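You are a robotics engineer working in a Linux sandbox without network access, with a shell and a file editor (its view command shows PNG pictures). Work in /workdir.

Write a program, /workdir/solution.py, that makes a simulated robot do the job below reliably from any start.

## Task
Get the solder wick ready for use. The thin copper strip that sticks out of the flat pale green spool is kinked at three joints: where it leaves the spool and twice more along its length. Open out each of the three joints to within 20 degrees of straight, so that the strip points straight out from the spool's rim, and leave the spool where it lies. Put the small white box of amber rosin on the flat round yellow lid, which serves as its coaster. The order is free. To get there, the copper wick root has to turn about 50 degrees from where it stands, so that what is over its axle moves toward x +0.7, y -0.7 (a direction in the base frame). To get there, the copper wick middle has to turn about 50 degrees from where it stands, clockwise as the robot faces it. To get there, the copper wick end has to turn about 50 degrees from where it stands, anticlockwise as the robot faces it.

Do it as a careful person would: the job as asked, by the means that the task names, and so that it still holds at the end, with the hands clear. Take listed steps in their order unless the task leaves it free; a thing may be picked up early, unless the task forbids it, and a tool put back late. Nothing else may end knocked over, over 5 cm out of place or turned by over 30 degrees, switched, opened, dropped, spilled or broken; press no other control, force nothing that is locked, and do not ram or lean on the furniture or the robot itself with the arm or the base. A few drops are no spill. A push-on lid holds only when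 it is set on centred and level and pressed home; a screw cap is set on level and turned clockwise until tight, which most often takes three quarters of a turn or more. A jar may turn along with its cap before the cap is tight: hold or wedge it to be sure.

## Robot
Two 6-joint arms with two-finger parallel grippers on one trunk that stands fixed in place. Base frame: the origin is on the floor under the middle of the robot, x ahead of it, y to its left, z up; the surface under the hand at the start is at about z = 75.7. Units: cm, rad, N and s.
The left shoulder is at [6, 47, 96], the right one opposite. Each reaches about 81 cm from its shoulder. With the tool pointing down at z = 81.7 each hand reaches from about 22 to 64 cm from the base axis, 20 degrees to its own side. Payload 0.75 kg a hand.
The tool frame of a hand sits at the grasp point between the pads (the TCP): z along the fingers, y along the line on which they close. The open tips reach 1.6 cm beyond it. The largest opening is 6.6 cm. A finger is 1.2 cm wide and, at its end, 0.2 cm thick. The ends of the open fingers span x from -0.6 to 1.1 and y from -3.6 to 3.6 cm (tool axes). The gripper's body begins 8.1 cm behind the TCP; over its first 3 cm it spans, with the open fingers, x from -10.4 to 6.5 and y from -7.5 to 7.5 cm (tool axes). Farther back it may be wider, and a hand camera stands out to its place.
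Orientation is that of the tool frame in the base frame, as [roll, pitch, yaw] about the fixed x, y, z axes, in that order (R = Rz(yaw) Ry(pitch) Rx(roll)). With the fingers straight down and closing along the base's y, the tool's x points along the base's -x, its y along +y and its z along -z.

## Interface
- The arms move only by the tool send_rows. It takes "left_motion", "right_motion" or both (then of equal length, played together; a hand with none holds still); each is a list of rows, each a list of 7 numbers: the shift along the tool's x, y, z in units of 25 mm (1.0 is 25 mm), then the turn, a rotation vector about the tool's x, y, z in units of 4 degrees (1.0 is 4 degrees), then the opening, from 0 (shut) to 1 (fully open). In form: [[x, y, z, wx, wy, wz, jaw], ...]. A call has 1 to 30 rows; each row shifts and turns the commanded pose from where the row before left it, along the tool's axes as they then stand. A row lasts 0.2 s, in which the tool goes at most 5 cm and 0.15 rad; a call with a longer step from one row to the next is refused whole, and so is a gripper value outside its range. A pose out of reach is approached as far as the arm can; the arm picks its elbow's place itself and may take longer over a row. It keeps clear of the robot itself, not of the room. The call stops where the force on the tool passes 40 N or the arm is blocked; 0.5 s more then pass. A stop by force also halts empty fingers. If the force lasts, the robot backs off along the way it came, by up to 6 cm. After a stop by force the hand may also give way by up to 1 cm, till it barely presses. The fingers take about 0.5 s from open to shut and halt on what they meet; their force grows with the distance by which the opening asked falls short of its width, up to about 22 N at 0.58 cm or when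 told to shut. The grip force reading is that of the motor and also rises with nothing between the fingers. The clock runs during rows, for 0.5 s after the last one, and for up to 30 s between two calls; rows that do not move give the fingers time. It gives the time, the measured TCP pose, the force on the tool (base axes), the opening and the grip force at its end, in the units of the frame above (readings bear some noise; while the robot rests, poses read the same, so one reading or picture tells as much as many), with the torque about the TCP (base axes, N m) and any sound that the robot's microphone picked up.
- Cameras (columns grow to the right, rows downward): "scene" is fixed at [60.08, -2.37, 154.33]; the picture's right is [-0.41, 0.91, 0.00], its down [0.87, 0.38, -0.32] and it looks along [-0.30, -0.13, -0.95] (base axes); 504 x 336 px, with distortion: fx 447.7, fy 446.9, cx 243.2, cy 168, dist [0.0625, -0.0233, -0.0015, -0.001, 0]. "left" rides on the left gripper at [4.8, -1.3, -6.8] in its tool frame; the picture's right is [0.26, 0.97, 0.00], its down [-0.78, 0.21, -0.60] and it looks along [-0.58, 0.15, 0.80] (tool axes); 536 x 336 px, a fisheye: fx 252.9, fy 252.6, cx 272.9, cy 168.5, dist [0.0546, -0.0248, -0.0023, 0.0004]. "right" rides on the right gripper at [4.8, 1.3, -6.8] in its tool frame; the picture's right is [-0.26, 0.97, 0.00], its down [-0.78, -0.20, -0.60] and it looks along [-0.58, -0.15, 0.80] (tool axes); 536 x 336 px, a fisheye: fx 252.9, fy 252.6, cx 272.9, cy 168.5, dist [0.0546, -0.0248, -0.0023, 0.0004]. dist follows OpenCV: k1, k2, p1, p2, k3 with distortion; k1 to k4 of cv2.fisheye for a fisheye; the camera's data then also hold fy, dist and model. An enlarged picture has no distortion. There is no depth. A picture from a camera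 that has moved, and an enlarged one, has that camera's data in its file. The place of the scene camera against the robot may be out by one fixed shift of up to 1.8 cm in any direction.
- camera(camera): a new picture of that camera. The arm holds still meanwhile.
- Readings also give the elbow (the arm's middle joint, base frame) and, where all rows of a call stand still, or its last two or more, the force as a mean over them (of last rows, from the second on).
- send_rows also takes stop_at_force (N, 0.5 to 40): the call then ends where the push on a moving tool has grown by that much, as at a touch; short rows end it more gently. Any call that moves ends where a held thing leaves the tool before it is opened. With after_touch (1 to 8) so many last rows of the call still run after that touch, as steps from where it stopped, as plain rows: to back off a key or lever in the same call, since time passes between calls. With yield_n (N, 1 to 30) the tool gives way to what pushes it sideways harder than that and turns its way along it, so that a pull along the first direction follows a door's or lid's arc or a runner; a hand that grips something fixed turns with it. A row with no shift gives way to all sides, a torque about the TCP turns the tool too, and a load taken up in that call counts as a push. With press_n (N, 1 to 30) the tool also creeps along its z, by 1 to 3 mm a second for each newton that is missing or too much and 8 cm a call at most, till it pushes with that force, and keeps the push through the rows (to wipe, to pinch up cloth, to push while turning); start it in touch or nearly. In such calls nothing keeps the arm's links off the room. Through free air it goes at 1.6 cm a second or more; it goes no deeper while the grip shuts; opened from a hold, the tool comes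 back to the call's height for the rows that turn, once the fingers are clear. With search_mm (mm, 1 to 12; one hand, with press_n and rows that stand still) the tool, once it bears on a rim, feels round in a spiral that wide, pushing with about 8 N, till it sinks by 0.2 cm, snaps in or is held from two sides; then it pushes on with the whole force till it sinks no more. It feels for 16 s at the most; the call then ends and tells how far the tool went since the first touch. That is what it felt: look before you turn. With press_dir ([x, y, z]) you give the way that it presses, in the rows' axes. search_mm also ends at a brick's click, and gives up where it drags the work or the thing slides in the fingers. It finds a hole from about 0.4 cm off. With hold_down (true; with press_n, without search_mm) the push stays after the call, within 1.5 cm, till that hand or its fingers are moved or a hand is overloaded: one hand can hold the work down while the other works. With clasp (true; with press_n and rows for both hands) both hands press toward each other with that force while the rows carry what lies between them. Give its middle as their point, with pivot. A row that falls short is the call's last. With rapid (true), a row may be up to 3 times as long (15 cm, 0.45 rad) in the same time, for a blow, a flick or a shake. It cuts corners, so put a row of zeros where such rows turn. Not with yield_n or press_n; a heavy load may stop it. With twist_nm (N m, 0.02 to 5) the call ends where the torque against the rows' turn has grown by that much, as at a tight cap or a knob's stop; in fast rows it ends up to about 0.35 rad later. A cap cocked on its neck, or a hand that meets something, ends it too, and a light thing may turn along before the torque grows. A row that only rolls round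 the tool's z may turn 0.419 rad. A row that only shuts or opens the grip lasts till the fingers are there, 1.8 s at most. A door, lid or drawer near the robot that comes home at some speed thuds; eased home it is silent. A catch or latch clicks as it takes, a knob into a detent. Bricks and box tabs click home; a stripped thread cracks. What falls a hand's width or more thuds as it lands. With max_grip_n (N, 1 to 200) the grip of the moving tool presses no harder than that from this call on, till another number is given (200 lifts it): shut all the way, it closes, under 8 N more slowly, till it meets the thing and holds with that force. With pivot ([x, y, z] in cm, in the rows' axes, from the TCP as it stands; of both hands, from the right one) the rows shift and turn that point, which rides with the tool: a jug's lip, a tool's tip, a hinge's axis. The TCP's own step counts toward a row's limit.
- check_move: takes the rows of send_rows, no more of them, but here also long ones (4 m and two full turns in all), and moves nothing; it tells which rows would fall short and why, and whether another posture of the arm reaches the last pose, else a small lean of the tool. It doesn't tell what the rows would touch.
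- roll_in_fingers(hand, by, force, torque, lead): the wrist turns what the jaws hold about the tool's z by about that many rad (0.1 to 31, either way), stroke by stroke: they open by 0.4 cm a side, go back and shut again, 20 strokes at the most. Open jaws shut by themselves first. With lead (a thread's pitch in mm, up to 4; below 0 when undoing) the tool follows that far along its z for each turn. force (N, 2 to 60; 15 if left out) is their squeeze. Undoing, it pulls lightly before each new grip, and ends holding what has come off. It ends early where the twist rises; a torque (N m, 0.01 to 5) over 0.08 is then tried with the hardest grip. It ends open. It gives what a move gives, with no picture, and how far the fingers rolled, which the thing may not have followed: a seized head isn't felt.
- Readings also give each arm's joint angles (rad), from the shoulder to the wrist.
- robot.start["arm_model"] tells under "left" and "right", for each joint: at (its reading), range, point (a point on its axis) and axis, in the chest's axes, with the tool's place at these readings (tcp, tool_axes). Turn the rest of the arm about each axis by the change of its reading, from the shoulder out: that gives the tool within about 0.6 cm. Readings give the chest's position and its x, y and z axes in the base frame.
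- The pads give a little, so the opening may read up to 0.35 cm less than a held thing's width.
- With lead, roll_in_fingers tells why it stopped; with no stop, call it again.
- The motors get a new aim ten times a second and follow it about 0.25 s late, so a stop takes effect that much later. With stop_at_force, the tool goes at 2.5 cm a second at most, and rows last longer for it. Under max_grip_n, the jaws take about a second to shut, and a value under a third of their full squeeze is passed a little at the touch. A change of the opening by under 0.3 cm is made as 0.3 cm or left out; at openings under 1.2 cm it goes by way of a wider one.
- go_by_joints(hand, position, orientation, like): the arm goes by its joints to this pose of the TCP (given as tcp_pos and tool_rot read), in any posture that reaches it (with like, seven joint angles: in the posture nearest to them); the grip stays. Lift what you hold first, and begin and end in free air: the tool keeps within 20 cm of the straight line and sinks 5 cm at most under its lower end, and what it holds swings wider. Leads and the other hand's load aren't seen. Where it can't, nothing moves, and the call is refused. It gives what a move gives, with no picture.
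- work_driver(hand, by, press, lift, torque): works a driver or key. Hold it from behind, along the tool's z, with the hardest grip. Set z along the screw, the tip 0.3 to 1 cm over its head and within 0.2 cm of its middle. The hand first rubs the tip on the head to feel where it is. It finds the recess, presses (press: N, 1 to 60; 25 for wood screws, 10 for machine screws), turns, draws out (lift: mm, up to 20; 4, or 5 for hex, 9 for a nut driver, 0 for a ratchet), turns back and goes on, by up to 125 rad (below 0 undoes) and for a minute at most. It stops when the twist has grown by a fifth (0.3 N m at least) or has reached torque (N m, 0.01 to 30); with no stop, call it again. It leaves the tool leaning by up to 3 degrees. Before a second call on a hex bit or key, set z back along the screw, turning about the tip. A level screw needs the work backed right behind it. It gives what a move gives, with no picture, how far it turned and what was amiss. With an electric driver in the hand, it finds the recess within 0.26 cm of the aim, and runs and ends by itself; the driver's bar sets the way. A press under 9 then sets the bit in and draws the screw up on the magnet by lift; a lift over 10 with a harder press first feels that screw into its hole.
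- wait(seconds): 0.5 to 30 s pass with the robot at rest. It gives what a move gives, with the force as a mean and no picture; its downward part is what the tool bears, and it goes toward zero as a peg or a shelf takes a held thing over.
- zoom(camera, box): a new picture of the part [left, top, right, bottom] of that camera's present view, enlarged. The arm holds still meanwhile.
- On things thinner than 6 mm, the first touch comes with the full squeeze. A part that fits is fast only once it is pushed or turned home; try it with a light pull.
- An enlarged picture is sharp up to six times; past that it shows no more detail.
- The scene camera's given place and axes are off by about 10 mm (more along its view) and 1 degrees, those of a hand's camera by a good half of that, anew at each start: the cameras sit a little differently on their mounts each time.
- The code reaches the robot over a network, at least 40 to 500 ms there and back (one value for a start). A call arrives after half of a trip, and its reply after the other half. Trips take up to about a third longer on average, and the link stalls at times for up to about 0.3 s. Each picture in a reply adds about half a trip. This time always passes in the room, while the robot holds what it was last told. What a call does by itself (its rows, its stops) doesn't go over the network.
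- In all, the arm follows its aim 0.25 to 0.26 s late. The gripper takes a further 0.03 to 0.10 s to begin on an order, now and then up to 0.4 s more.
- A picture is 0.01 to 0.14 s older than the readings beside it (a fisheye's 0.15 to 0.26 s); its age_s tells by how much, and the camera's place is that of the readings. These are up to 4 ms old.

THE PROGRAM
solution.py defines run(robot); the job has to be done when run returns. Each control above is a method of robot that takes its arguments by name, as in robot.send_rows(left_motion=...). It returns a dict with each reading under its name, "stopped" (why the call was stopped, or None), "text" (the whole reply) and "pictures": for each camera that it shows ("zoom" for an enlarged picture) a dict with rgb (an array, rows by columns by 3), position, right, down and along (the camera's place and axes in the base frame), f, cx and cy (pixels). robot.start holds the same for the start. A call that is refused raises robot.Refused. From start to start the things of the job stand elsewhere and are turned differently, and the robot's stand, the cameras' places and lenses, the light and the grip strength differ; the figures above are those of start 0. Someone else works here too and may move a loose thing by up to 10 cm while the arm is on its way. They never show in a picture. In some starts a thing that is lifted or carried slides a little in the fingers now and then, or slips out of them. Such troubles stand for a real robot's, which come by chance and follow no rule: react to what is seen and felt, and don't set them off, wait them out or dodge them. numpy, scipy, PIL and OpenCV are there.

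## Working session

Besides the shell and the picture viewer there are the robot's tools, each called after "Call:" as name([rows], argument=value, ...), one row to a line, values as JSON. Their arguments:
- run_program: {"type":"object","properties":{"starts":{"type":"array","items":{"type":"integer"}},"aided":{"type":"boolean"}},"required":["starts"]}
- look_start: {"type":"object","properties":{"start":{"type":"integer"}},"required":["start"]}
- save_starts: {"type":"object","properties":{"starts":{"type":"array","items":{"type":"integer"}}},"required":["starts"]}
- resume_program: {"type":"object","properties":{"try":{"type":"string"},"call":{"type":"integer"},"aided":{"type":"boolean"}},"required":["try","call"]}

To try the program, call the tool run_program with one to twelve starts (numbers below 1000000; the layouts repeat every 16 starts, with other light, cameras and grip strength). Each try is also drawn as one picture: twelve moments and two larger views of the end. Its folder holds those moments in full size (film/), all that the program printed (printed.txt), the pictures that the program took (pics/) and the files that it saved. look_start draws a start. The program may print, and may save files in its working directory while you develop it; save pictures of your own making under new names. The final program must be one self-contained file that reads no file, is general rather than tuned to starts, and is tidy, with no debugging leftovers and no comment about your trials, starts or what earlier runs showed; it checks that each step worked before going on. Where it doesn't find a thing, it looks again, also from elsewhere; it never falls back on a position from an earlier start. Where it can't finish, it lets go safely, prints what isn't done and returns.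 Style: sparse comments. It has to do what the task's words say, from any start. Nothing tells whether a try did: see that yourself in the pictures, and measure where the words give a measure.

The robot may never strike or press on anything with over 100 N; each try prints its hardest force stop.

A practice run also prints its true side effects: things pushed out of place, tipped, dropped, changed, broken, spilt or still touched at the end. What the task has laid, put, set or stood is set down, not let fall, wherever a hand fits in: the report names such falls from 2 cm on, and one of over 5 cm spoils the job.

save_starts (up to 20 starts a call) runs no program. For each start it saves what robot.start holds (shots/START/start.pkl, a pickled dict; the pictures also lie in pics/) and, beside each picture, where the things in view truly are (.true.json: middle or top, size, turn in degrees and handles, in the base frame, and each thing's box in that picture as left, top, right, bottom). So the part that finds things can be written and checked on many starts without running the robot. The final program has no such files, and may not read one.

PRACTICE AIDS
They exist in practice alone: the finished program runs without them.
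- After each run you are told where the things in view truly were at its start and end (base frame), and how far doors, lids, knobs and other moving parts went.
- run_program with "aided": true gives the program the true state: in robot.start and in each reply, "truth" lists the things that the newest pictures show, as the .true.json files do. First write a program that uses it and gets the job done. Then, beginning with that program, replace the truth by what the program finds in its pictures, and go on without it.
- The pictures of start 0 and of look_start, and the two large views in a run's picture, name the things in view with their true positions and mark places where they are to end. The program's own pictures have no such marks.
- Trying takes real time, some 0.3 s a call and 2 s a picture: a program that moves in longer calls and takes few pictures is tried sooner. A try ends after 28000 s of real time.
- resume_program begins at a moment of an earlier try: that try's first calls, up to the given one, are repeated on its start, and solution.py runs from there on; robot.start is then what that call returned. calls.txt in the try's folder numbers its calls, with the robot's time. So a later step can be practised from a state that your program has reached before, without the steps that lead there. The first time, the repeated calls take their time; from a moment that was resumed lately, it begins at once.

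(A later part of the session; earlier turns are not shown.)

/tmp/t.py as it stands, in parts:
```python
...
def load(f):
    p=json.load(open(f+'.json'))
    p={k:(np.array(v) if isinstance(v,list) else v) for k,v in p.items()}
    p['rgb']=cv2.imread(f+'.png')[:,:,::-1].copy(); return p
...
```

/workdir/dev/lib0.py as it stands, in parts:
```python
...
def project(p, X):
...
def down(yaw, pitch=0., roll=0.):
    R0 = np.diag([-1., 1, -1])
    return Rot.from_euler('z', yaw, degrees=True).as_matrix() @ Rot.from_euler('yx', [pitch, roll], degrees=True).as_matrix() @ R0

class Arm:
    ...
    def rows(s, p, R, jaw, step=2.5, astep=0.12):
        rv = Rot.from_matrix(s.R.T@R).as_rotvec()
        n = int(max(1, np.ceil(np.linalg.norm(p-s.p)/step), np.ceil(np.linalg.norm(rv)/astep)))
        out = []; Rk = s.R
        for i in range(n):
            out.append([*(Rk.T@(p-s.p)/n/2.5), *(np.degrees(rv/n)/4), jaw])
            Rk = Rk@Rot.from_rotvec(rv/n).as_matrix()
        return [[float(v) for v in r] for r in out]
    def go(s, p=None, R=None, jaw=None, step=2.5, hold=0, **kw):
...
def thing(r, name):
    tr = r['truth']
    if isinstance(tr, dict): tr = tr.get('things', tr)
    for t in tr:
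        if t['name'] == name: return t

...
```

View /tmp/a.png

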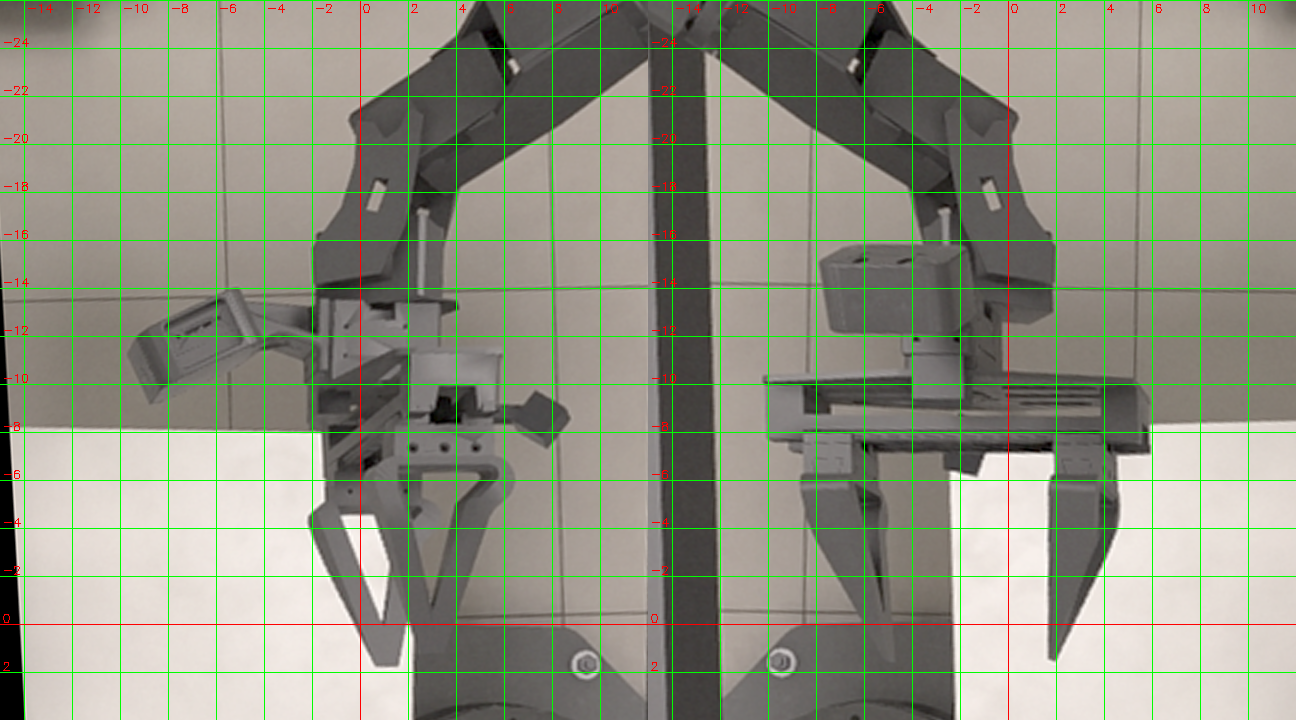

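View /tmp/b.png

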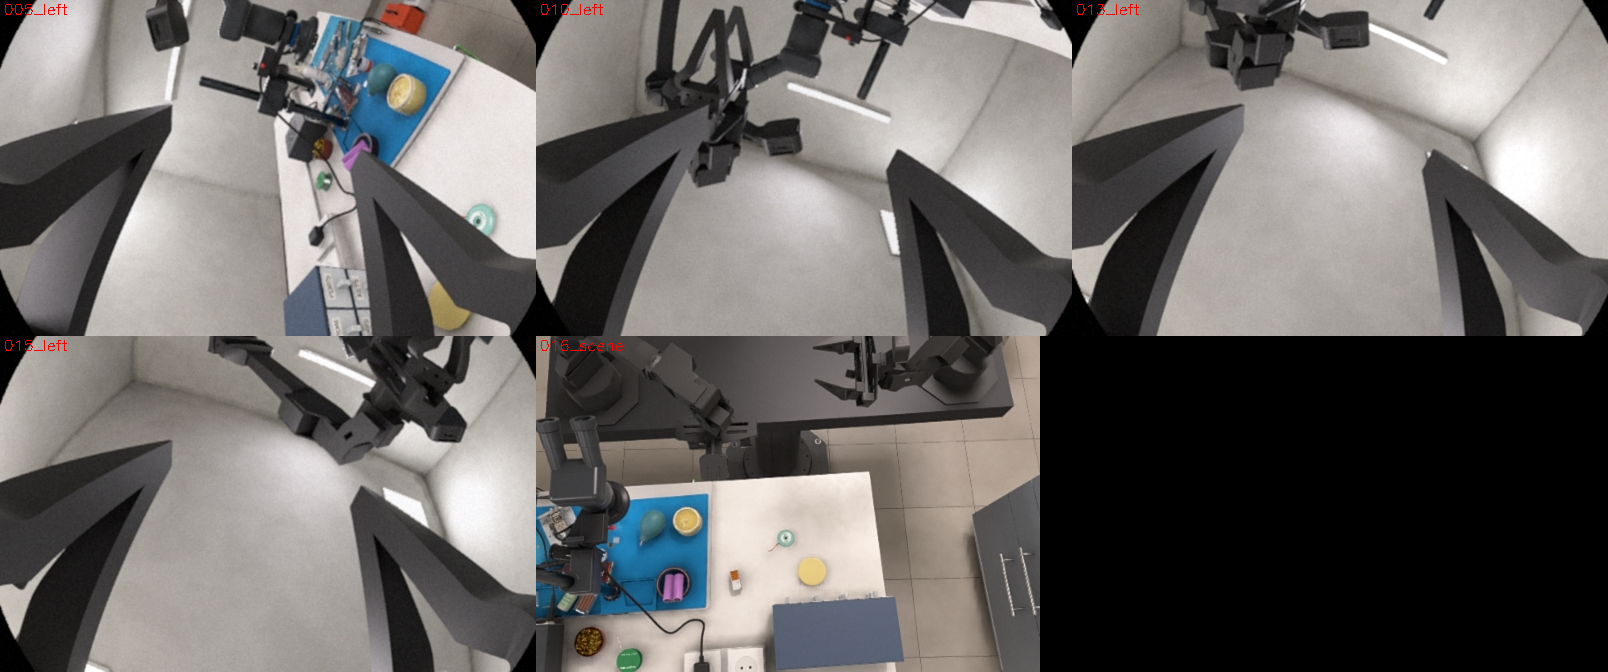

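```bash
cd /workdir/runs/005_start13/pics; python3 - <<'EOF'
import cv2,numpy as np
a=cv2.imread('005_left.png')[0:168,130:380]; b=cv2.imread('016_scene.png')[40:290,0:170]; c=cv2.imread('010_left.png')[0:168,180:400]
g=lambda im:(255*(cv2.resize(im,None,fx=3,fy=3,interpolation=cv2.INTER_CUBIC)/255)**0.6).astype(np.uint8)
M=np.zeros((1008,1260,3),np.uint8); M[:504,:750]=g(a); M[:750,750:]=g(b); M[504:,:660]=g(c)
cv2.imwrite('/tmp/a.png',M)
EOF
cd /workdir; python3 -c "
import json,glob
for s in range(16):
    seen={}
    for c in ['scene','left','right']:
        for t in json.load(open(f'shots/{s}/pics/000_{c}.true.json'))['things']: seen.setdefault(t['name'],t)
    sp=seen['solder wick spool']['centre']
    rel=lambda n:[round(a-b,1) for a,b in zip(seen[n]['centre'][:2],sp)] if n in seen else None
    print(s,sp[:2],'box',rel('rosin box'),'lid',rel('flux tub lid'),'tub',rel('flux paste tub'),'motors',rel('motors drawer'),'cams',rel('cameras drawer'),'cab',rel('parts cabinet'),'blow',rel('dust blower'),'mic',rel('microscope head'))
"
```

```text
0 [42.0, -11.0] box [17.2, -6.9] lid [12.0, 10.4] tub [0.0, -26.5] motors [26.3, 10.0] cams None cab None blow [-5.2, -33.7] mic [-5.8, -39.0]
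1 [47.0, -6.0] box [8.8, -0.5] lid [8.5, 6.0] tub [-1.2, -26.8] motors [22.8, 5.6] cams [22.8, 19.0] cab None blow [-5.2, -33.7] mic [-5.8, -39.0]
2 [47.0, 4.0] box [13.0, 1.8] lid [12.0, 10.4] tub [-2.4, -24.2] motors [26.3, 10.1] cams None cab None blow [-5.2, -33.6] mic [-5.8, -39.0]
3 [47.0, -1.0] box [-6.1, -4.8] lid [7.1, 6.0] tub [-1.6, -24.1] motors [21.4, 5.6] cams None cab None blow [-5.2, -33.7] mic [-5.8, -39.0]
4 [37.0, -11.0] box [10.1, -5.3] lid [16.3, 6.0] tub [-0.9, -26.2] motors None cams None cab None blow [-5.2, -33.7] mic [-5.8, -39.0]
5 [47.0, -11.0] box [10.7, -9.1] lid [9.0, 6.0] tub [-0.1, -25.4] motors [23.3, 5.6] cams [23.3, 19.0] cab None blow [-5.2, -33.7] mic [-5.8, -39.0]
6 [42.0, -6.0] box [7.6, -3.1] lid [12.0, 10.2] tub [-1.4, -25.9] motors [26.3, 9.8] cams [26.3, 23.2] cab None blow [-5.2, -33.7] mic [-5.8, -39.0]
7 [42.0, -6.0] box [11.2, -15.9] lid [8.9, 6.0] tub [-0.5, -24.7] motors [23.2, 5.6] cams [23.2, 19.0] cab None blow [-5.2, -33.6] mic [-5.8, -39.0]
8 [42.0, -11.0] box [14.8, 1.5] lid [12.0, 9.9] tub [-0.7, -24.0] motors [26.3, 9.6] cams None cab None blow [-5.2, -33.6] mic [-5.8, -39.0]
9 [42.0, 4.0] box [7.7, -2.0] lid [9.0, 6.0] tub [-5.5, -24.2] motors [23.3, 5.6] cams [23.3, 19.0] cab None blow [-5.2, -33.6] mic [-5.8, -39.0]
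10 [47.0, -6.0] box [2.8, -14.0] lid [12.0, 9.4] tub [-4.7, -25.0] motors [26.3, 9.0] cams [26.3, 22.4] cab None blow [-5.2, -33.7] mic [-5.8, -39.0]
11 [42.0, -6.0] box [11.5, -3.7] lid [12.0, 9.5] tub [0.6, -26.2] motors [26.3, 9.2] cams [26.3, 22.6] cab None blow [-5.2, -33.6] mic [-5.8, -39.0]
12 [42.0, -11.0] box [0.5, -6.6] lid [9.1, 6.0] tub [-7.4, -25.1] motors [23.4, 5.6] cams [23.4, 19.0] cab [24.2, 9.0] blow None mic [-5.8, -39.0]
13 [47.0, -1.0] box [10.0, -13.3] lid [9.0, 6.0] tub [-5.6, -24.8] motors [23.3, 5.6] cams [23.3, 19.0] cab None blow [-5.2, -33.7] mic [-5.8, -39.0]
14 [42.0, 4.0] box [6.2, 0.0] lid [15.8, 6.0] tub [0.1, -26.3] motors None cams None cab None blow [-5.2, -33.7] mic [-5.8, -39.0]
15 [42.0, 9.0] box [10.6, -1.2] lid [7.7, 6.0] tub [-4.2, -24.3] motors [22.0, 5.6] cams [22.0, 19.0] cab [22.9, 9.0] blow [-5.2, -33.7] mic [-5.8, -39.0]
```

View /tmp/a.png

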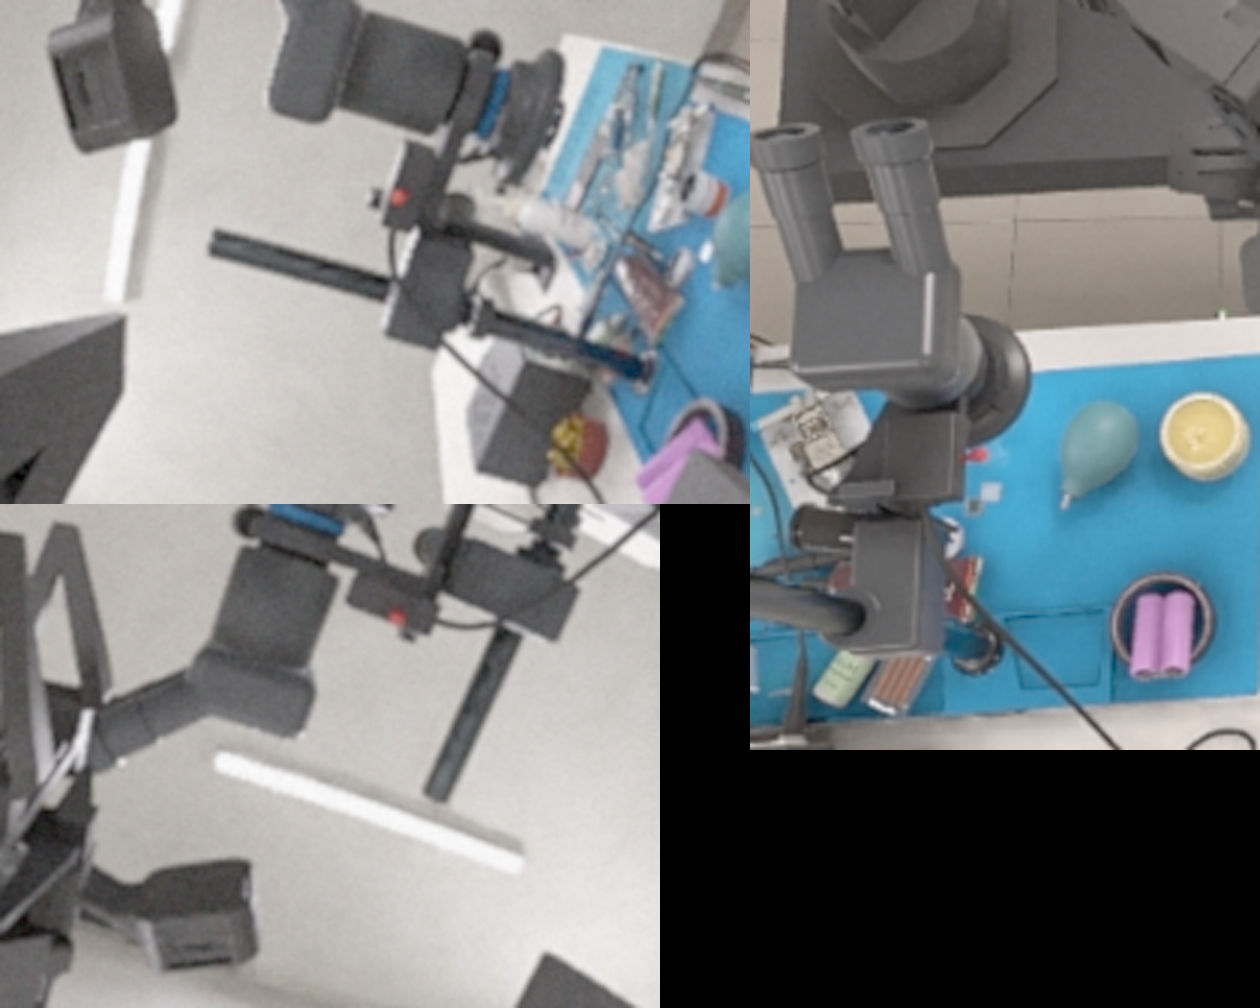

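```bash
cd /workdir; cat > dev/e5.py <<'EOF'
def both(robot, L, R, pl, Rl, pr, Rr):
    a, b = L.rows(np.array(pl,float), Rl, L.jaw), R.rows(np.array(pr,float), Rr, R.jaw)
    n = max(len(a), len(b)); a += [[0]*6+[L.jaw]]*(n-len(a)); b += [[0]*6+[R.jaw]]*(n-len(b))
    r = robot.send_rows(left_motion=a, right_motion=b)
    L.p, L.R, R.p, R.R = np.array(pl,float), Rl, np.array(pr,float), Rr; L.last = R.last = r
    print(r['stopped'], r['left_tcp_pos'], r['right_tcp_pos'])
    return r
def run(robot):
    s = robot.start
    L, R = Arm(robot,'left'), Arm(robot,'right')
    log = {'truth': s['truth']}
    both(robot, L, R, [15,17,103], down(0), [15,-17,103], down(0))
    r = robot.camera(camera='scene'); sc = r['pictures']['scene']; log['scene'] = sc; log['truth2'] = r['truth']
    for n, half in (('solder wick spool', 7.5), ('rosin box', 5), ('flux tub lid', 5.5)):
        t = thing(r, n) or thing(s, n)
        c = np.array(t['centre'])
        uv = project(sc, c)[0]; h = max(28, half*sc['f']/np.linalg.norm(c-sc['position']))
        b = [max(0,int(uv[0]-h*1.5)), max(0,int(uv[1]-h)), min(504,int(uv[0]+h*1.5)), min(336,int(uv[1]+h))]
        log[n] = robot.zoom(camera='scene', box=b)['pictures']['zoom']
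    sp = np.array(thing(s,'solder wick spool')['centre'])
    for A, sg in ((L,1),(R,-1)):
        A.go([34, sp[1]+3*sg-2, 88], down(0))
        r = robot.zoom(camera=A.h, box=[140,60,410,220]); log[A.h+'_open'] = r
        A.go(jaw=0, hold=3)
        r = robot.zoom(camera=A.h, box=[200,80,340,200]); log[A.h+'_shut'] = r
        A.go([15,17*sg,103], jaw=1)
    pickle.dump(log, open('log.pkl','wb'))
EOF
cat dev/lib0.py dev/e5.py > solution.py
```

```text
(no output)
```

Call:
run_program(starts=[0,3,7,12,14,15], aided=true)

```text
start 0: the program ran to its end; ended at 22 s after 15 calls; force stops 0; side effects: none; picture: runs/006_start0/film.png
truly, at the start (base frame, cm): rosin box middle [59.2, -17.9, 76.1], turned 27.0 degrees; flux tub lid middle [54.0, -0.6, 75.4], turned -90.0 degrees; ring light switch middle [42.9, -46.2, 102.3], turned to 44.0 degrees (shut 0.0, open 44.0); microscope head middle [36.2, -50.0, 104.8], slid to -0.0 (shut -2.0, open 2.0); zoom knob middle [32.2, -52.3, 99.7], turned to 0.0 degrees (shut 0.0, open 270.0); flux paste tub middle [42.0, -37.5, 77.8], turned 105.0 degrees; dust blower middle [36.8, -44.7, 78.8]; solder wick spool middle [42.0, -11.0, 75.4], turned -90.0 degrees; microscope cord middle [58.3, -41.9, 85.1]; battery cell pack middle [53.0, -39.3, 78.2], turned -90.0 degrees; heat tape roll middle [51.9, -39.5, 77.0], turned -90.0 degrees; grey chip middle [39.6, -54.2, 76.1], turned -94.0 degrees; green chip middle [40.8, -55.6, 76.1], turned -94.0 degrees; solder paste jar middle [36.6, -58.0, 77.5], turned 10.0 degrees; speakers drawer middle [68.3, 5.7, 86.1], slid to 0.0 (shut 0.0, open 9.5); motors drawer middle [68.3, -1.0, 86.1], slid to 0.0 (shut 0.0, open 9.5)
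truly, at the end (base frame, cm): copper wick root middle [43.5, -13.3, 75.9], turned to 49.9 degrees (shut -60.0, open 60.0); copper wick middle middle [44.4, -14.2, 76.5], turned to -50.0 degrees (shut -60.0, open 60.0); copper wick end middle [45.3, -15.2, 77.2], turned to 50.0 degrees (shut -60.0, open 60.0); rosin box middle [59.2, -17.9, 76.1], turned 27.0 degrees; flux tub lid middle [54.0, -0.6, 75.4], turned -90.0 degrees; solder wick spool middle [42.0, -11.0, 75.4], turned -90.0 degrees; microscope head middle [36.2, -50.0, 104.8], slid to -0.0 (shut -2.0, open 2.0); ring light switch middle [42.9, -46.2, 102.3], turned to 44.0 degrees (shut 0.0, open 44.0); flux paste tub middle [42.0, -37.5, 77.8], turned 105.0 degrees; dust blower middle [36.8, -44.7, 78.8]
truly, parts that move: ring light switch turns from 0 (shut) to 44 (open) degrees: 44 at the start, 44 to 44 on the way, 44 at the end; microscope head slides from -20 (shut) to 20 (open) mm: -0 at the start, -0 to -0 on the way, -0 at the end; zoom knob turns from 0 (shut) to 270 (open) degrees: 0 at the start, 0 to 0 on the way, 0 at the end; speakers drawer slides from 0 (shut) to 95 (open) mm: 0 at the start, 0 to 0 on the way, 0 at the end; motors drawer slides from 0 (shut) to 95 (open) mm: 0 at the start, 0 to 0 on the way, 0 at the end; copper wick root turns from -60 (shut) to 60 (open) degrees: 49.9 at the start, 49.9 to 49.9 on the way, 49.9 at the end; copper wick middle turns from -60 (shut) to 60 (open) degrees: -50 at the start, -50 to -50 on the way, -50 at the end; copper wick end turns from -60 (shut) to 60 (open) degrees: 50 at the start, 50 to 50 on the way, 50 at the end
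None [15.14, 16.7, 102.73] [14.99, -17.39, 102.96]
left t 7.2 cmd [ 34. -10.  88.] err [-2.67  3.6   3.12] rot [-1.01 -0.98  0.2 ] F [-5.3, 10.3, 0.5] w 6.61 None
left t 9.4 cmd [ 34. -10.  88.] err [-2.85  3.99  0.29] rot [1.92 0.29 0.2 ] F [4.9, -11.5, -3.7] w 0.0 None
left t 13.5 cmd [ 15.  17. 103.] err [-2.78  3.67  1.94] rot [-0.03 -0.63  0.09] F [4.1, -13.2, 2.9] w 6.55 None
right t 16.2 cmd [ 34. -16.  88.] err [-0.23 -0.32  0.25] rot [-0.49 -0.    0.09] F [-9.8, -9.8, 0.1] w 6.61 None
right t 18.5 cmd [ 34. -16.  88.] err [ 0.  -0.2  0.2] rot [-0.21 -0.29  0.09] F [-4.8, -3.4, 2.5] w 0.0 None
right t 21.4 cmd [ 15. -17. 103.] err [ 0.09 -0.13 -1.07] rot [-1.7  -0.23 -0.09] F [0.6, 0.4, -8.1] w 6.58 None

start 3: the program ran to its end; ended at 24 s after 15 calls; force stops 0; side effects: none; picture: runs/006_start3/film.png
truly, at the start (base frame, cm): rosin box middle [40.9, -5.8, 76.1], turned -147.0 degrees; flux tub lid middle [54.1, 5.0, 75.4], turned -90.0 degrees; flux paste tub middle [45.4, -25.1, 77.8], turned -159.0 degrees; dust blower middle [41.8, -34.7, 78.8]; microscope head middle [41.2, -40.0, 104.8], slid to -0.0 (shut -2.0, open 2.0); solder wick spool middle [47.0, -1.0, 75.4], turned -90.0 degrees; battery cell pack middle [58.0, -29.4, 78.2], turned -90.0 degrees; heat tape roll middle [56.9, -29.5, 77.0], turned -90.0 degrees; microscope cord middle [63.3, -31.9, 85.1]; grey chip middle [44.6, -44.2, 76.1], turned -94.0 degrees; ports drawer middle [68.4, -2.1, 86.1], slid to 0.0 (shut 0.0, open 9.5); green chip middle [45.8, -45.6, 76.1], turned -94.0 degrees; solder paste jar middle [41.6, -48.0, 77.5], turned 10.0 degrees; keys drawer middle [68.4, -2.1, 81.4], slid to 0.0 (shut 0.0, open 9.5); paste jar lid middle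 [48.5, -48.1, 76.4], turned -90.0 degrees; motors drawer middle [68.4, 4.6, 86.1], slid to 0.0 (shut 0.0, open 9.5)
truly, at the end (base frame, cm): rosin box middle [40.9, -5.8, 76.1], turned -147.0 degrees; flux tub lid middle [54.1, 5.0, 75.4], turned -90.0 degrees; zoom knob middle [37.2, -42.3, 99.7], turned to 0.0 degrees (shut 0.0, open 270.0); microscope head middle [41.2, -40.0, 104.8], slid to -0.0 (shut -2.0, open 2.0); ring light thumbscrew middle [38.8, -44.3, 97.1], turned to -0.0 degrees (shut 0.0, open 360.0); ring light switch middle [47.9, -36.2, 102.3], turned to 44.0 degrees (shut 0.0, open 44.0); dust blower middle [41.8, -34.7, 78.8]; flux paste tub middle [45.4, -25.1, 77.8], turned -159.0 degrees; solder wick spool middle [47.0, -1.0, 75.4], turned -90.0 degrees
truly, parts that move: microscope head slides from -20 (shut) to 20 (open) mm: -0 at the start, -0 to -0 on the way, -0 at the end; ports drawer slides from 0 (shut) to 95 (open) mm: 0 at the start, 0 to 0 on the way, 0 at the end; keys drawer slides from 0 (shut) to 95 (open) mm: 0 at the start, 0 to 0 on the way, 0 at the end; motors drawer slides from 0 (shut) to 95 (open) mm: 0 at the start, 0 to 0 on the way, 0 at the end; zoom knob turns from 0 (shut) to 270 (open) degrees: 0 at the start, 0 to 0 on the way, 0 at the end; copper wick root turns from -60 (shut) to 60 (open) degrees: 49.9 at the start, 49.9 to 49.9 on the way, 49.9 at the end; copper wick middle turns from -60 (shut) to 60 (open) degrees: -50 at the start, -50 to -50 on the way, -50 at the end; copper wick end turns from -60 (shut) to 60 (open) degrees: 50 at the start, 50 to 50 on the way, 50 at the end
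None [15.03, 16.85, 102.68] [15.25, -16.76, 102.73]
left t 8.1 cmd [34.  0. 88.] err [-0.09  0.13  0.25] rot [-0.03 -0.4  -0.21] F [-13.7, 21.8, -3.3] w 6.59 None
left t 10.7 cmd [34.  0. 88.] err [-0.01 -0.04  0.19] rot [-0.09 -0.29 -0.09] F [-5.9, 8.8, -0.8] w 0.0 None
left t 14.5 cmd [ 15.  17. 103.] err [ 0.16 -0.41 -0.38] rot [ 0.43 -0.29 -0.03] F [5.8, -12.9, 3.3] w 6.59 None
right t 17.5 cmd [34. -6. 88.] err [-0.16 -0.2   0.32] rot [-0.2  -0.52  0.2 ] F [-10.2, -15.0, -1.0] w 6.59 None
right t 20.0 cmd [34. -6. 88.] err [-0.08 -0.06  0.31] rot [ 0.02 -0.29  0.21] F [-8.3, -11.8, -0.7] w 0.0 None
right t 23.6 cmd [ 15. -17. 103.] err [ 0.21  0.28 -0.27] rot [-0.49 -0.4  -0.09] F [4.7, 14.0, 2.4] w 6.59 None

start 7: the program ran to its end; ended at 21 s after 15 calls; force stops 0; side effects: none; picture: runs/006_start7/film.png
truly, at the start (base frame, cm): copper wick middle middle [44.4, -9.2, 76.5], turned to -50.0 degrees (shut -60.0, open 60.0); copper wick end middle [45.3, -10.2, 77.2], turned to 50.0 degrees (shut -60.0, open 60.0); rosin box middle [53.2, -21.9, 76.1], turned 33.0 degrees; flux tub lid middle [50.9, 0.0, 75.4], turned -90.0 degrees; ring light switch middle [43.0, -41.1, 102.3], turned to 44.0 degrees (shut 0.0, open 44.0); microscope head middle [36.2, -45.0, 104.8], slid to -0.0 (shut -2.0, open 2.0); microscope cord middle [58.3, -36.9, 85.1]; flux paste tub middle [41.5, -30.7, 77.8], turned -74.0 degrees; solder wick spool middle [42.0, -6.0, 75.4], turned -90.0 degrees; battery cell pack middle [53.0, -34.3, 78.2], turned -90.0 degrees; heat tape roll middle [51.9, -34.5, 77.0], turned -90.0 degrees; dust blower middle [36.8, -39.6, 78.8]; speakers drawer middle [65.2, 6.3, 86.1], slid to 0.0 (shut 0.0, open 9.5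); motors drawer middle [65.2, -0.4, 86.1], slid to 0.0 (shut 0.0, open 9.5); cameras drawer middle [65.2, 13.0, 86.1], slid to 0.0 (shut 0.0, open 9.5); shields drawer middle [65.2, 6.3, 81.4], slid to 0.0 (shut 0.0, open 9.5)
truly, at the end (base frame, cm): copper wick end middle [45.3, -10.2, 77.2], turned to 50.0 degrees (shut -60.0, open 60.0); rosin box middle [53.2, -21.9, 76.1], turned 33.0 degrees; flux tub lid middle [50.9, 0.0, 75.4], turned -90.0 degrees; zoom knob middle [32.2, -47.3, 99.7], turned to 0.0 degrees (shut 0.0, open 270.0); microscope head middle [36.2, -45.0, 104.8], slid to -0.0 (shut -2.0, open 2.0); ring light thumbscrew middle [33.8, -49.3, 97.1], turned to -0.0 degrees (shut 0.0, open 360.0); flux paste tub middle [41.5, -30.7, 77.8], turned -74.0 degrees; dust blower middle [36.8, -39.6, 78.8]; solder wick spool middle [42.0, -6.0, 75.4], turned -90.0 degrees
truly, parts that move: copper wick middle turns from -60 (shut) to 60 (open) degrees: -50 at the start, -50 to -50 on the way, -50 at the end; copper wick end turns from -60 (shut) to 60 (open) degrees: 50 at the start, 50 to 50 on the way, 50 at the end; ring light switch turns from 0 (shut) to 44 (open) degrees: 44 at the start, 44 to 44 on the way, 44 at the end; microscope head slides from -20 (shut) to 20 (open) mm: -0 at the start, -0 to -0 on the way, -0 at the end; speakers drawer slides from 0 (shut) to 95 (open) mm: 0 at the start, 0 to 0 on the way, 0 at the end; motors drawer slides from 0 (shut) to 95 (open) mm: 0 at the start, 0 to 0 on the way, 0 at the end; cameras drawer slides from 0 (shut) to 95 (open) mm: 0 at the start, 0 to 0 on the way, 0 at the end; shields drawer slides from 0 (shut) to 95 (open) mm: 0 at the start, 0 to 0 on the way, 0 at the end
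None [15.07, 16.98, 102.75] [14.94, -17.08, 102.33]
left t 7.8 cmd [34. -5. 88.] err [ 0.16 -0.05  0.68] rot [-0.21 -0.52  0.02] F [-4.0, 6.0, 1.8] w 6.6 None
left t 9.8 cmd [34. -5. 88.] err [ 0.23 -0.01  0.42] rot [-0.21 -0.4   0.09] F [2.7, -6.2, 2.9] w 0.0 None
left t 13.5 cmd [ 15.  17. 103.] err [ 0.1  -0.32 -0.2 ] rot [-0.02 -0.52 -0.02] F [4.1, -12.4, 3.4] w 6.6 None
right t 16.1 cmd [ 34. -11.  88.] err [-0.06 -0.29  0.29] rot [-0.72 -0.29  0.03] F [-10.9, -12.5, 0.6] w 6.6 None
right t 18.2 cmd [ 34. -11.  88.] err [ 0.1  -0.15  0.29] rot [-0.32 -0.52 -0.09] F [-8.4, -10.3, 1.2] w 0.0 None
right t 21.0 cmd [ 15. -17. 103.] err [ 0.13  0.3  -0.62] rot [-0.84 -0.52 -0.04] F [3.9, 13.2, 4.2] w 6.6 None

start 12: the program ran to its end; ended at 20 s after 15 calls; force stops 0; side effects: none; picture: runs/006_start12/film.png
truly, at the start (base frame, cm): copper wick root middle [43.5, -13.2, 75.9], turned to 49.9 degrees (shut -60.0, open 60.0); copper wick middle middle [44.4, -14.2, 76.5], turned to -50.0 degrees (shut -60.0, open 60.0); copper wick end middle [45.3, -15.2, 77.2], turned to 50.0 degrees (shut -60.0, open 60.0); rosin box middle [42.5, -17.6, 76.1], turned -67.0 degrees; flux tub lid middle [51.1, -5.0, 75.4], turned -90.0 degrees; microscope head middle [36.2, -50.0, 104.8], slid to -0.0 (shut -2.0, open 2.0); zoom knob middle [32.2, -52.3, 99.7], turned to 0.0 degrees (shut 0.0, open 270.0); solder wick spool middle [42.0, -11.0, 75.4], turned -90.0 degrees; speakers drawer middle [65.4, 1.3, 86.1], slid to 0.0 (shut 0.0, open 9.5); cameras drawer middle [65.4, 8.0, 86.1], slid to 0.0 (shut 0.0, open 9.5); motors drawer middle [65.4, -5.4, 86.1], slid to 0.0 (shut 0.0, open 9.5); shields drawer middle [65.4, 1.3, 81.4], slid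 to 0.0 (shut 0.0, open 9.5); chips drawer middle [65.4, 8.0, 81.4], slid to 0.0 (shut 0.0, open 9.5); flux paste tub middle [34.6, -36.1, 77.8], turned -6.0 degrees; trays drawer middle [65.4, -5.4, 81.4], slid to 0.0 (shut 0.0, open 9.5); parts cabinet middle [66.2, -2.0, 82.2], turned -90.0 degrees
truly, at the end (base frame, cm): copper wick root middle [43.5, -13.2, 75.9], turned to 49.9 degrees (shut -60.0, open 60.0); copper wick middle middle [44.4, -14.2, 76.5], turned to -50.0 degrees (shut -60.0, open 60.0); copper wick end middle [45.3, -15.2, 77.2], turned to 50.0 degrees (shut -60.0, open 60.0); rosin box middle [42.5, -17.6, 76.1], turned -67.0 degrees; flux tub lid middle [51.1, -5.0, 75.4], turned -90.0 degrees; flux paste tub middle [34.6, -36.1, 77.8], turned -6.0 degrees; solder wick spool middle [42.0, -11.0, 75.4], turned -90.0 degrees; microscope head middle [36.2, -50.0, 104.8], slid to -0.0 (shut -2.0, open 2.0); zoom knob middle [32.2, -52.3, 99.7], turned to 0.0 degrees (shut 0.0, open 270.0)
truly, parts that move: copper wick root turns from -60 (shut) to 60 (open) degrees: 49.9 at the start, 49.9 to 49.9 on the way, 49.9 at the end; copper wick middle turns from -60 (shut) to 60 (open) degrees: -50 at the start, -50 to -50 on the way, -50 at the end; copper wick end turns from -60 (shut) to 60 (open) degrees: 50 at the start, 50 to 50 on the way, 50 at the end; microscope head slides from -20 (shut) to 20 (open) mm: -0 at the start, -0 to -0 on the way, -0 at the end; zoom knob turns from 0 (shut) to 270 (open) degrees: 0 at the start, 0 to 0 on the way, 0 at the end; speakers drawer slides from 0 (shut) to 95 (open) mm: 0 at the start, 0 to 0 on the way, 0 at the end; cameras drawer slides from 0 (shut) to 95 (open) mm: 0 at the start, 0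 to 0 on the way, 0 at the end; motors drawer slides from 0 (shut) to 95 (open) mm: 0 at the start, 0 to 0 on the way, 0 at the end
None [15.34, 16.76, 102.85] [14.88, -17.2, 102.97]
left t 7.0 cmd [ 34. -10.  88.] err [-2.74  3.81  2.84] rot [-0.26 -0.69  0.09] F [-6.7, 11.6, -0.4] w 6.59 None
left t 8.9 cmd [ 34. -10.  88.] err [-2.73  3.8   2.67] rot [-0.09 -0.63  0.09] F [0.3, -3.9, 3.7] w 0.0 None
left t 12.7 cmd [ 15.  17. 103.] err [-2.66  3.83  2.09] rot [-0.21 -0.63  0.09] F [3.5, -11.9, 4.0] w 6.56 None
right t 15.3 cmd [ 34. -16.  88.] err [-0.33 -0.27  0.29] rot [-0.44  0.   -0.02] F [-10.5, -10.2, 1.5] w 6.59 None
right t 17.3 cmd [ 34. -16.  88.] err [-0.09 -0.16  0.2 ] rot [-0.21 -0.11  0.03] F [-7.8, -7.3, -0.2] w 0.0 None
right t 20.1 cmd [ 15. -17. 103.] err [ 0.14 -0.26 -1.1 ] rot [-1.58 -0.11 -0.09] F [1.2, 0.2, -9.0] w 6.59 None

start 14: the program ran to its end; ended at 22 s after 15 calls; force stops 0; side effects: none; picture: runs/006_start14/film.png
truly, at the start (base frame, cm): copper wick end middle [45.3, -0.2, 77.2], turned to 50.0 degrees (shut -60.0, open 60.0); rosin box middle [48.2, 4.0, 76.1], turned 21.0 degrees; flux tub lid middle [57.8, 10.0, 75.4], turned -90.0 degrees; ring light switch middle [42.9, -31.2, 102.3], turned to 44.0 degrees (shut 0.0, open 44.0); microscope head middle [36.2, -35.0, 104.8], slid to -0.0 (shut -2.0, open 2.0); flux paste tub middle [42.1, -22.3, 77.8], turned -83.0 degrees; dust blower middle [36.8, -29.7, 78.8]; solder wick spool middle [42.0, 4.0, 75.4], turned -90.0 degrees; microscope cord middle [58.3, -26.9, 85.1]; battery cell pack middle [53.0, -24.3, 78.2], turned -90.0 degrees; focus knob middle [46.1, -42.6, 96.5], turned to -0.2 degrees (shut -300.0, open 300.0); heat tape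 roll middle [51.9, -24.5, 77.0], turned -90.0 degrees; grey chip middle [39.6, -39.2, 76.1], turned -94.0 degrees; green chip middle [40.8, -40.6, 76.1], turned -94.0 degrees; solder paste jar middle [36.6, -43.0, 77.5], turned 10.0 degrees; paste jar lid middle [43.5, -43.1, 76.4], turned -90.0 degrees
truly, at the end (base frame, cm): copper wick end middle [45.3, -0.2, 77.2], turned to 50.0 degrees (shut -60.0, open 60.0); rosin box middle [48.2, 4.0, 76.1], turned 21.0 degrees; flux tub lid middle [57.8, 10.0, 75.4], turned -90.0 degrees; microscope head middle [36.2, -35.0, 104.8], slid to -0.0 (shut -2.0, open 2.0); ring light switch middle [42.9, -31.2, 102.3], turned to 44.0 degrees (shut 0.0, open 44.0); dust blower middle [36.8, -29.7, 78.8]; flux paste tub middle [42.1, -22.3, 77.8], turned -83.0 degrees; solder wick spool middle [42.0, 4.0, 75.4], turned -90.0 degrees; focus knob middle [46.1, -42.6, 96.5], turned to -0.2 degrees (shut -300.0, open 300.0); solder paste jar middle [36.6, -43.0, 77.5], turned 10.0 degrees; grey chip middle [39.6, -39.2, 76.1], turned -94.0 degrees; green chip middle [40.8, -40.6, 76.1], turned -94.0 degrees; soldering iron middle [27.1, -49.5, 76.4], turned 180.0 degrees
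truly, parts that move: copper wick end turns from -60 (shut) to 60 (open) degrees: 50 at the start, 50 to 50 on the way, 50 at the end; ring light switch turns from 0 (shut) to 44 (open) degrees: 44 at the start, 44 to 44 on the way, 44 at the end; microscope head slides from -20 (shut) to 20 (open) mm: -0 at the start, -0 to -0 on the way, -0 at the end; focus knob turns from -300 (shut) to 300 (open) degrees: -0.2 at the start, -0.2 to -0.2 on the way, -0.2 at the end; copper wick root turns from -60 (shut) to 60 (open) degrees: 49.9 at the start, 49.9 to 49.9 on the way, 49.9 at the end; copper wick middle turns from -60 (shut) to 60 (open) degrees: -50 at the start, -50 to -50 on the way, -50 at the end; ports drawer slides from 0 (shut) to 95 (open) mm: 0 at the start, 0 to 0 on the way, 0 at the end; motors drawer slides from 0 (shut) to 95 (open) mm: 0 at the start, 0 to 0 on the way, 0 at the end
None [15.2, 16.9, 102.53] [15.2, -16.66, 102.73]
left t 7.3 cmd [34.  5. 88.] err [-0.32  0.06  0.46] rot [ 0.03 -0.29 -0.26] F [-10.4, 15.4, -1.8] w 6.6 None
left t 9.8 cmd [34.  5. 88.] err [-0.21 -0.03  0.45] rot [-0.09 -0.4  -0.32] F [-6.9, 10.5, 1.5] w 0.0 None
left t 13.2 cmd [ 15.  17. 103.] err [ 0.03 -0.37 -0.25] rot [ 0.32 -0.29  0.03] F [5.3, -12.4, 3.0] w 6.6 None
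right t 16.4 cmd [34. -1. 88.] err [-0.26 -0.09  0.4 ] rot [-0.02 -0.4   0.02] F [-12.3, -19.5, -1.6] w 6.6 None
right t 18.8 cmd [34. -1. 88.] err [-0.1  -0.05  0.35] rot [ 0.09 -0.29  0.03] F [-3.0, -5.0, 1.8] w 0.0 None
right t 22.4 cmd [ 15. -17. 103.] err [-0.04  0.42 -0.42] rot [-0.61 -0.17 -0.09] F [4.1, 13.3, 2.2] w 6.58 None

start 15: the program ran to its end; ended at 24 s after 15 calls; force stops 0; side effects: none; picture: runs/006_start15/film.png
truly, at the start (base frame, cm): copper wick root middle [43.5, 6.7, 75.9], turned to 49.9 degrees (shut -60.0, open 60.0); copper wick middle middle [44.4, 5.8, 76.5], turned to -50.0 degrees (shut -60.0, open 60.0); copper wick end middle [45.3, 4.8, 77.2], turned to 50.0 degrees (shut -60.0, open 60.0); rosin box middle [52.6, 7.8, 76.1], turned -156.0 degrees; flux tub lid middle [49.7, 15.0, 75.4], turned -90.0 degrees; flux paste tub middle [37.8, -15.3, 77.8], turned -9.0 degrees; cameras drawer middle [64.0, 28.0, 86.1], slid to 0.0 (shut 0.0, open 9.5); speakers drawer middle [64.0, 21.3, 86.1], slid to 0.0 (shut 0.0, open 9.5); dust blower middle [36.8, -24.7, 78.8]; solder wick spool middle [42.0, 9.0, 75.4], turned -90.0 degrees; ring light switch middle [42.9, -26.2, 102.3], turned to 44.0 degrees (shut 0.0, open 44.0); chips drawer middle [64.0, 28.0, 81.4], slid to 0.0 (shut 0.0, open 9.5); shields drawer middle [64.0, 21.3, 81.4], slid to 0.0 (shut 0.0, open 9.5); motors drawer middle [64.0, 14.6, 86.1], slid to 0.0 (shut 0.0, open 9.5); microscope head middle [36.2, -30.0, 104.8], slid to -0.0 (shut -2.0, open 2.0); parts cabinet middle [64.9, 18.0, 82.2], turned -90.0 degrees
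truly, at the end (base frame, cm): copper wick root middle [43.5, 6.7, 75.9], turned to 49.9 degrees (shut -60.0, open 60.0); copper wick middle middle [44.4, 5.8, 76.5], turned to -50.0 degrees (shut -60.0, open 60.0); copper wick end middle [45.3, 4.8, 77.2], turned to 50.0 degrees (shut -60.0, open 60.0); rosin box middle [52.6, 7.8, 76.1], turned -156.0 degrees; flux tub lid middle [49.7, 15.0, 75.4], turned -90.0 degrees; microscope head middle [36.2, -30.0, 104.8], slid to -0.0 (shut -2.0, open 2.0); ring light switch middle [42.9, -26.2, 102.3], turned to 44.0 degrees (shut 0.0, open 44.0); dust blower middle [36.8, -24.7, 78.8]; flux paste tub middle [37.8, -15.3, 77.8], turned -9.0 degrees; solder wick spool middle [42.0, 9.0, 75.4], turned -90.0 degrees; solder paste jar middle [36.6, -38.0, 77.5], turned 10.0 degrees; grey chip middle [39.6, -34.2, 76.1], turned -94.0 degrees; soldering iron middle [27.1, -44.5, 76.4], turned 180.0 degrees; green chip middle [40.8, -35.6, 76.1], turned -94.0 degrees; paste jar lid middle [43.5, -38.1, 76.4], turned -90.0 degrees; heat tape roll middle [51.9, -19.5, 77.0], turned -90.0 degrees
truly, parts that move: copper wick root turns from -60 (shut) to 60 (open) degrees: 49.9 at the start, 49.9 to 49.9 on the way, 49.9 at the end; copper wick middle turns from -60 (shut) to 60 (open) degrees: -50 at the start, -50 to -50 on the way, -50 at the end; copper wick end turns from -60 (shut) to 60 (open) degrees: 50 at the start, 50 to 50 on the way, 50 at the end; cameras drawer slides from 0 (shut) to 95 (open) mm: 0 at the start, 0 to 0 on the way, 0 at the end; speakers drawer slides from 0 (shut) to 95 (open) mm: 0 at the start, 0 to 0 on the way, 0 at the end; ring light switch turns from 0 (shut) to 44 (open) degrees: 44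 at the start, 44 to 44 on the way, 44 at the end; chips drawer slides from 0 (shut) to 95 (open) mm: 0 at the start, 0 to 0 on the way, 0 at the end; shields drawer slides from 0 (shut) to 95 (open) mm: 0 at the start, 0 to 0 on the way, 0 at the end
None [15.12, 17.27, 102.13] [15.2, -16.8, 102.74]
left t 7.9 cmd [34. 10. 88.] err [-0.01  0.3   0.29] rot [ 0.55 -0.23 -0.2 ] F [-10.3, 12.4, -0.4] w 6.6 None
left t 10.3 cmd [34. 10. 88.] err [0.2  0.14 0.31] rot [ 0.09 -0.4  -0.32] F [-11.1, 13.1, -1.5] w 0.0 None
left t 13.8 cmd [ 15.  17. 103.] err [ 0.46 -0.41 -0.41] rot [ 0.61 -0.4   0.09] F [5.3, -13.2, 3.6] w 6.6 None
right t 17.3 cmd [34.  4. 88.] err [-0.12  0.07  0.28] rot [ 0.32 -0.4  -0.03] F [-17.4, -30.1, -3.6] w 6.6 None
right t 19.8 cmd [34.  4. 88.] err [-0.07  0.12  0.26] rot [ 0.32 -0.4  -0.09] F [-5.0, -8.6, 0.8] w 0.0 None
right t 23.6 cmd [ 15. -17. 103.] err [ 0.3   0.33 -0.28] rot [ 0.21 -0.   -0.09] F [4.8, 12.8, 3.6] w 6.6 None
```

```bash
cd /workdir; cat > /tmp/g.py <<'EOF'
import sys; sys.path.insert(0,'/workdir/dev')
from lib0 import *
rows=[]
for s in (0,3,7,12,14,15):
    log=pickle.load(open(f'runs/006_start{s}/log.pkl','rb'))
    ims=[log['scene']['rgb'],log['solder wick spool']['rgb'],log['rosin box']['rgb'],log['flux tub lid']['rgb']]
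    out=[]
    for k,i in enumerate(ims):
        c=np.zeros((336,504,3),np.uint8); c[:i.shape[0],:i.shape[1]]=i[:336,:504,::-1]
        out.append(cv2.resize(c,None,fx=.7,fy=.7,interpolation=cv2.INTER_AREA))
    rows.append(np.hstack(out))
cv2.imwrite('/tmp/a.png',np.vstack(rows))
EOF
python3 /tmp/g.py
```

```text
(no output)
```

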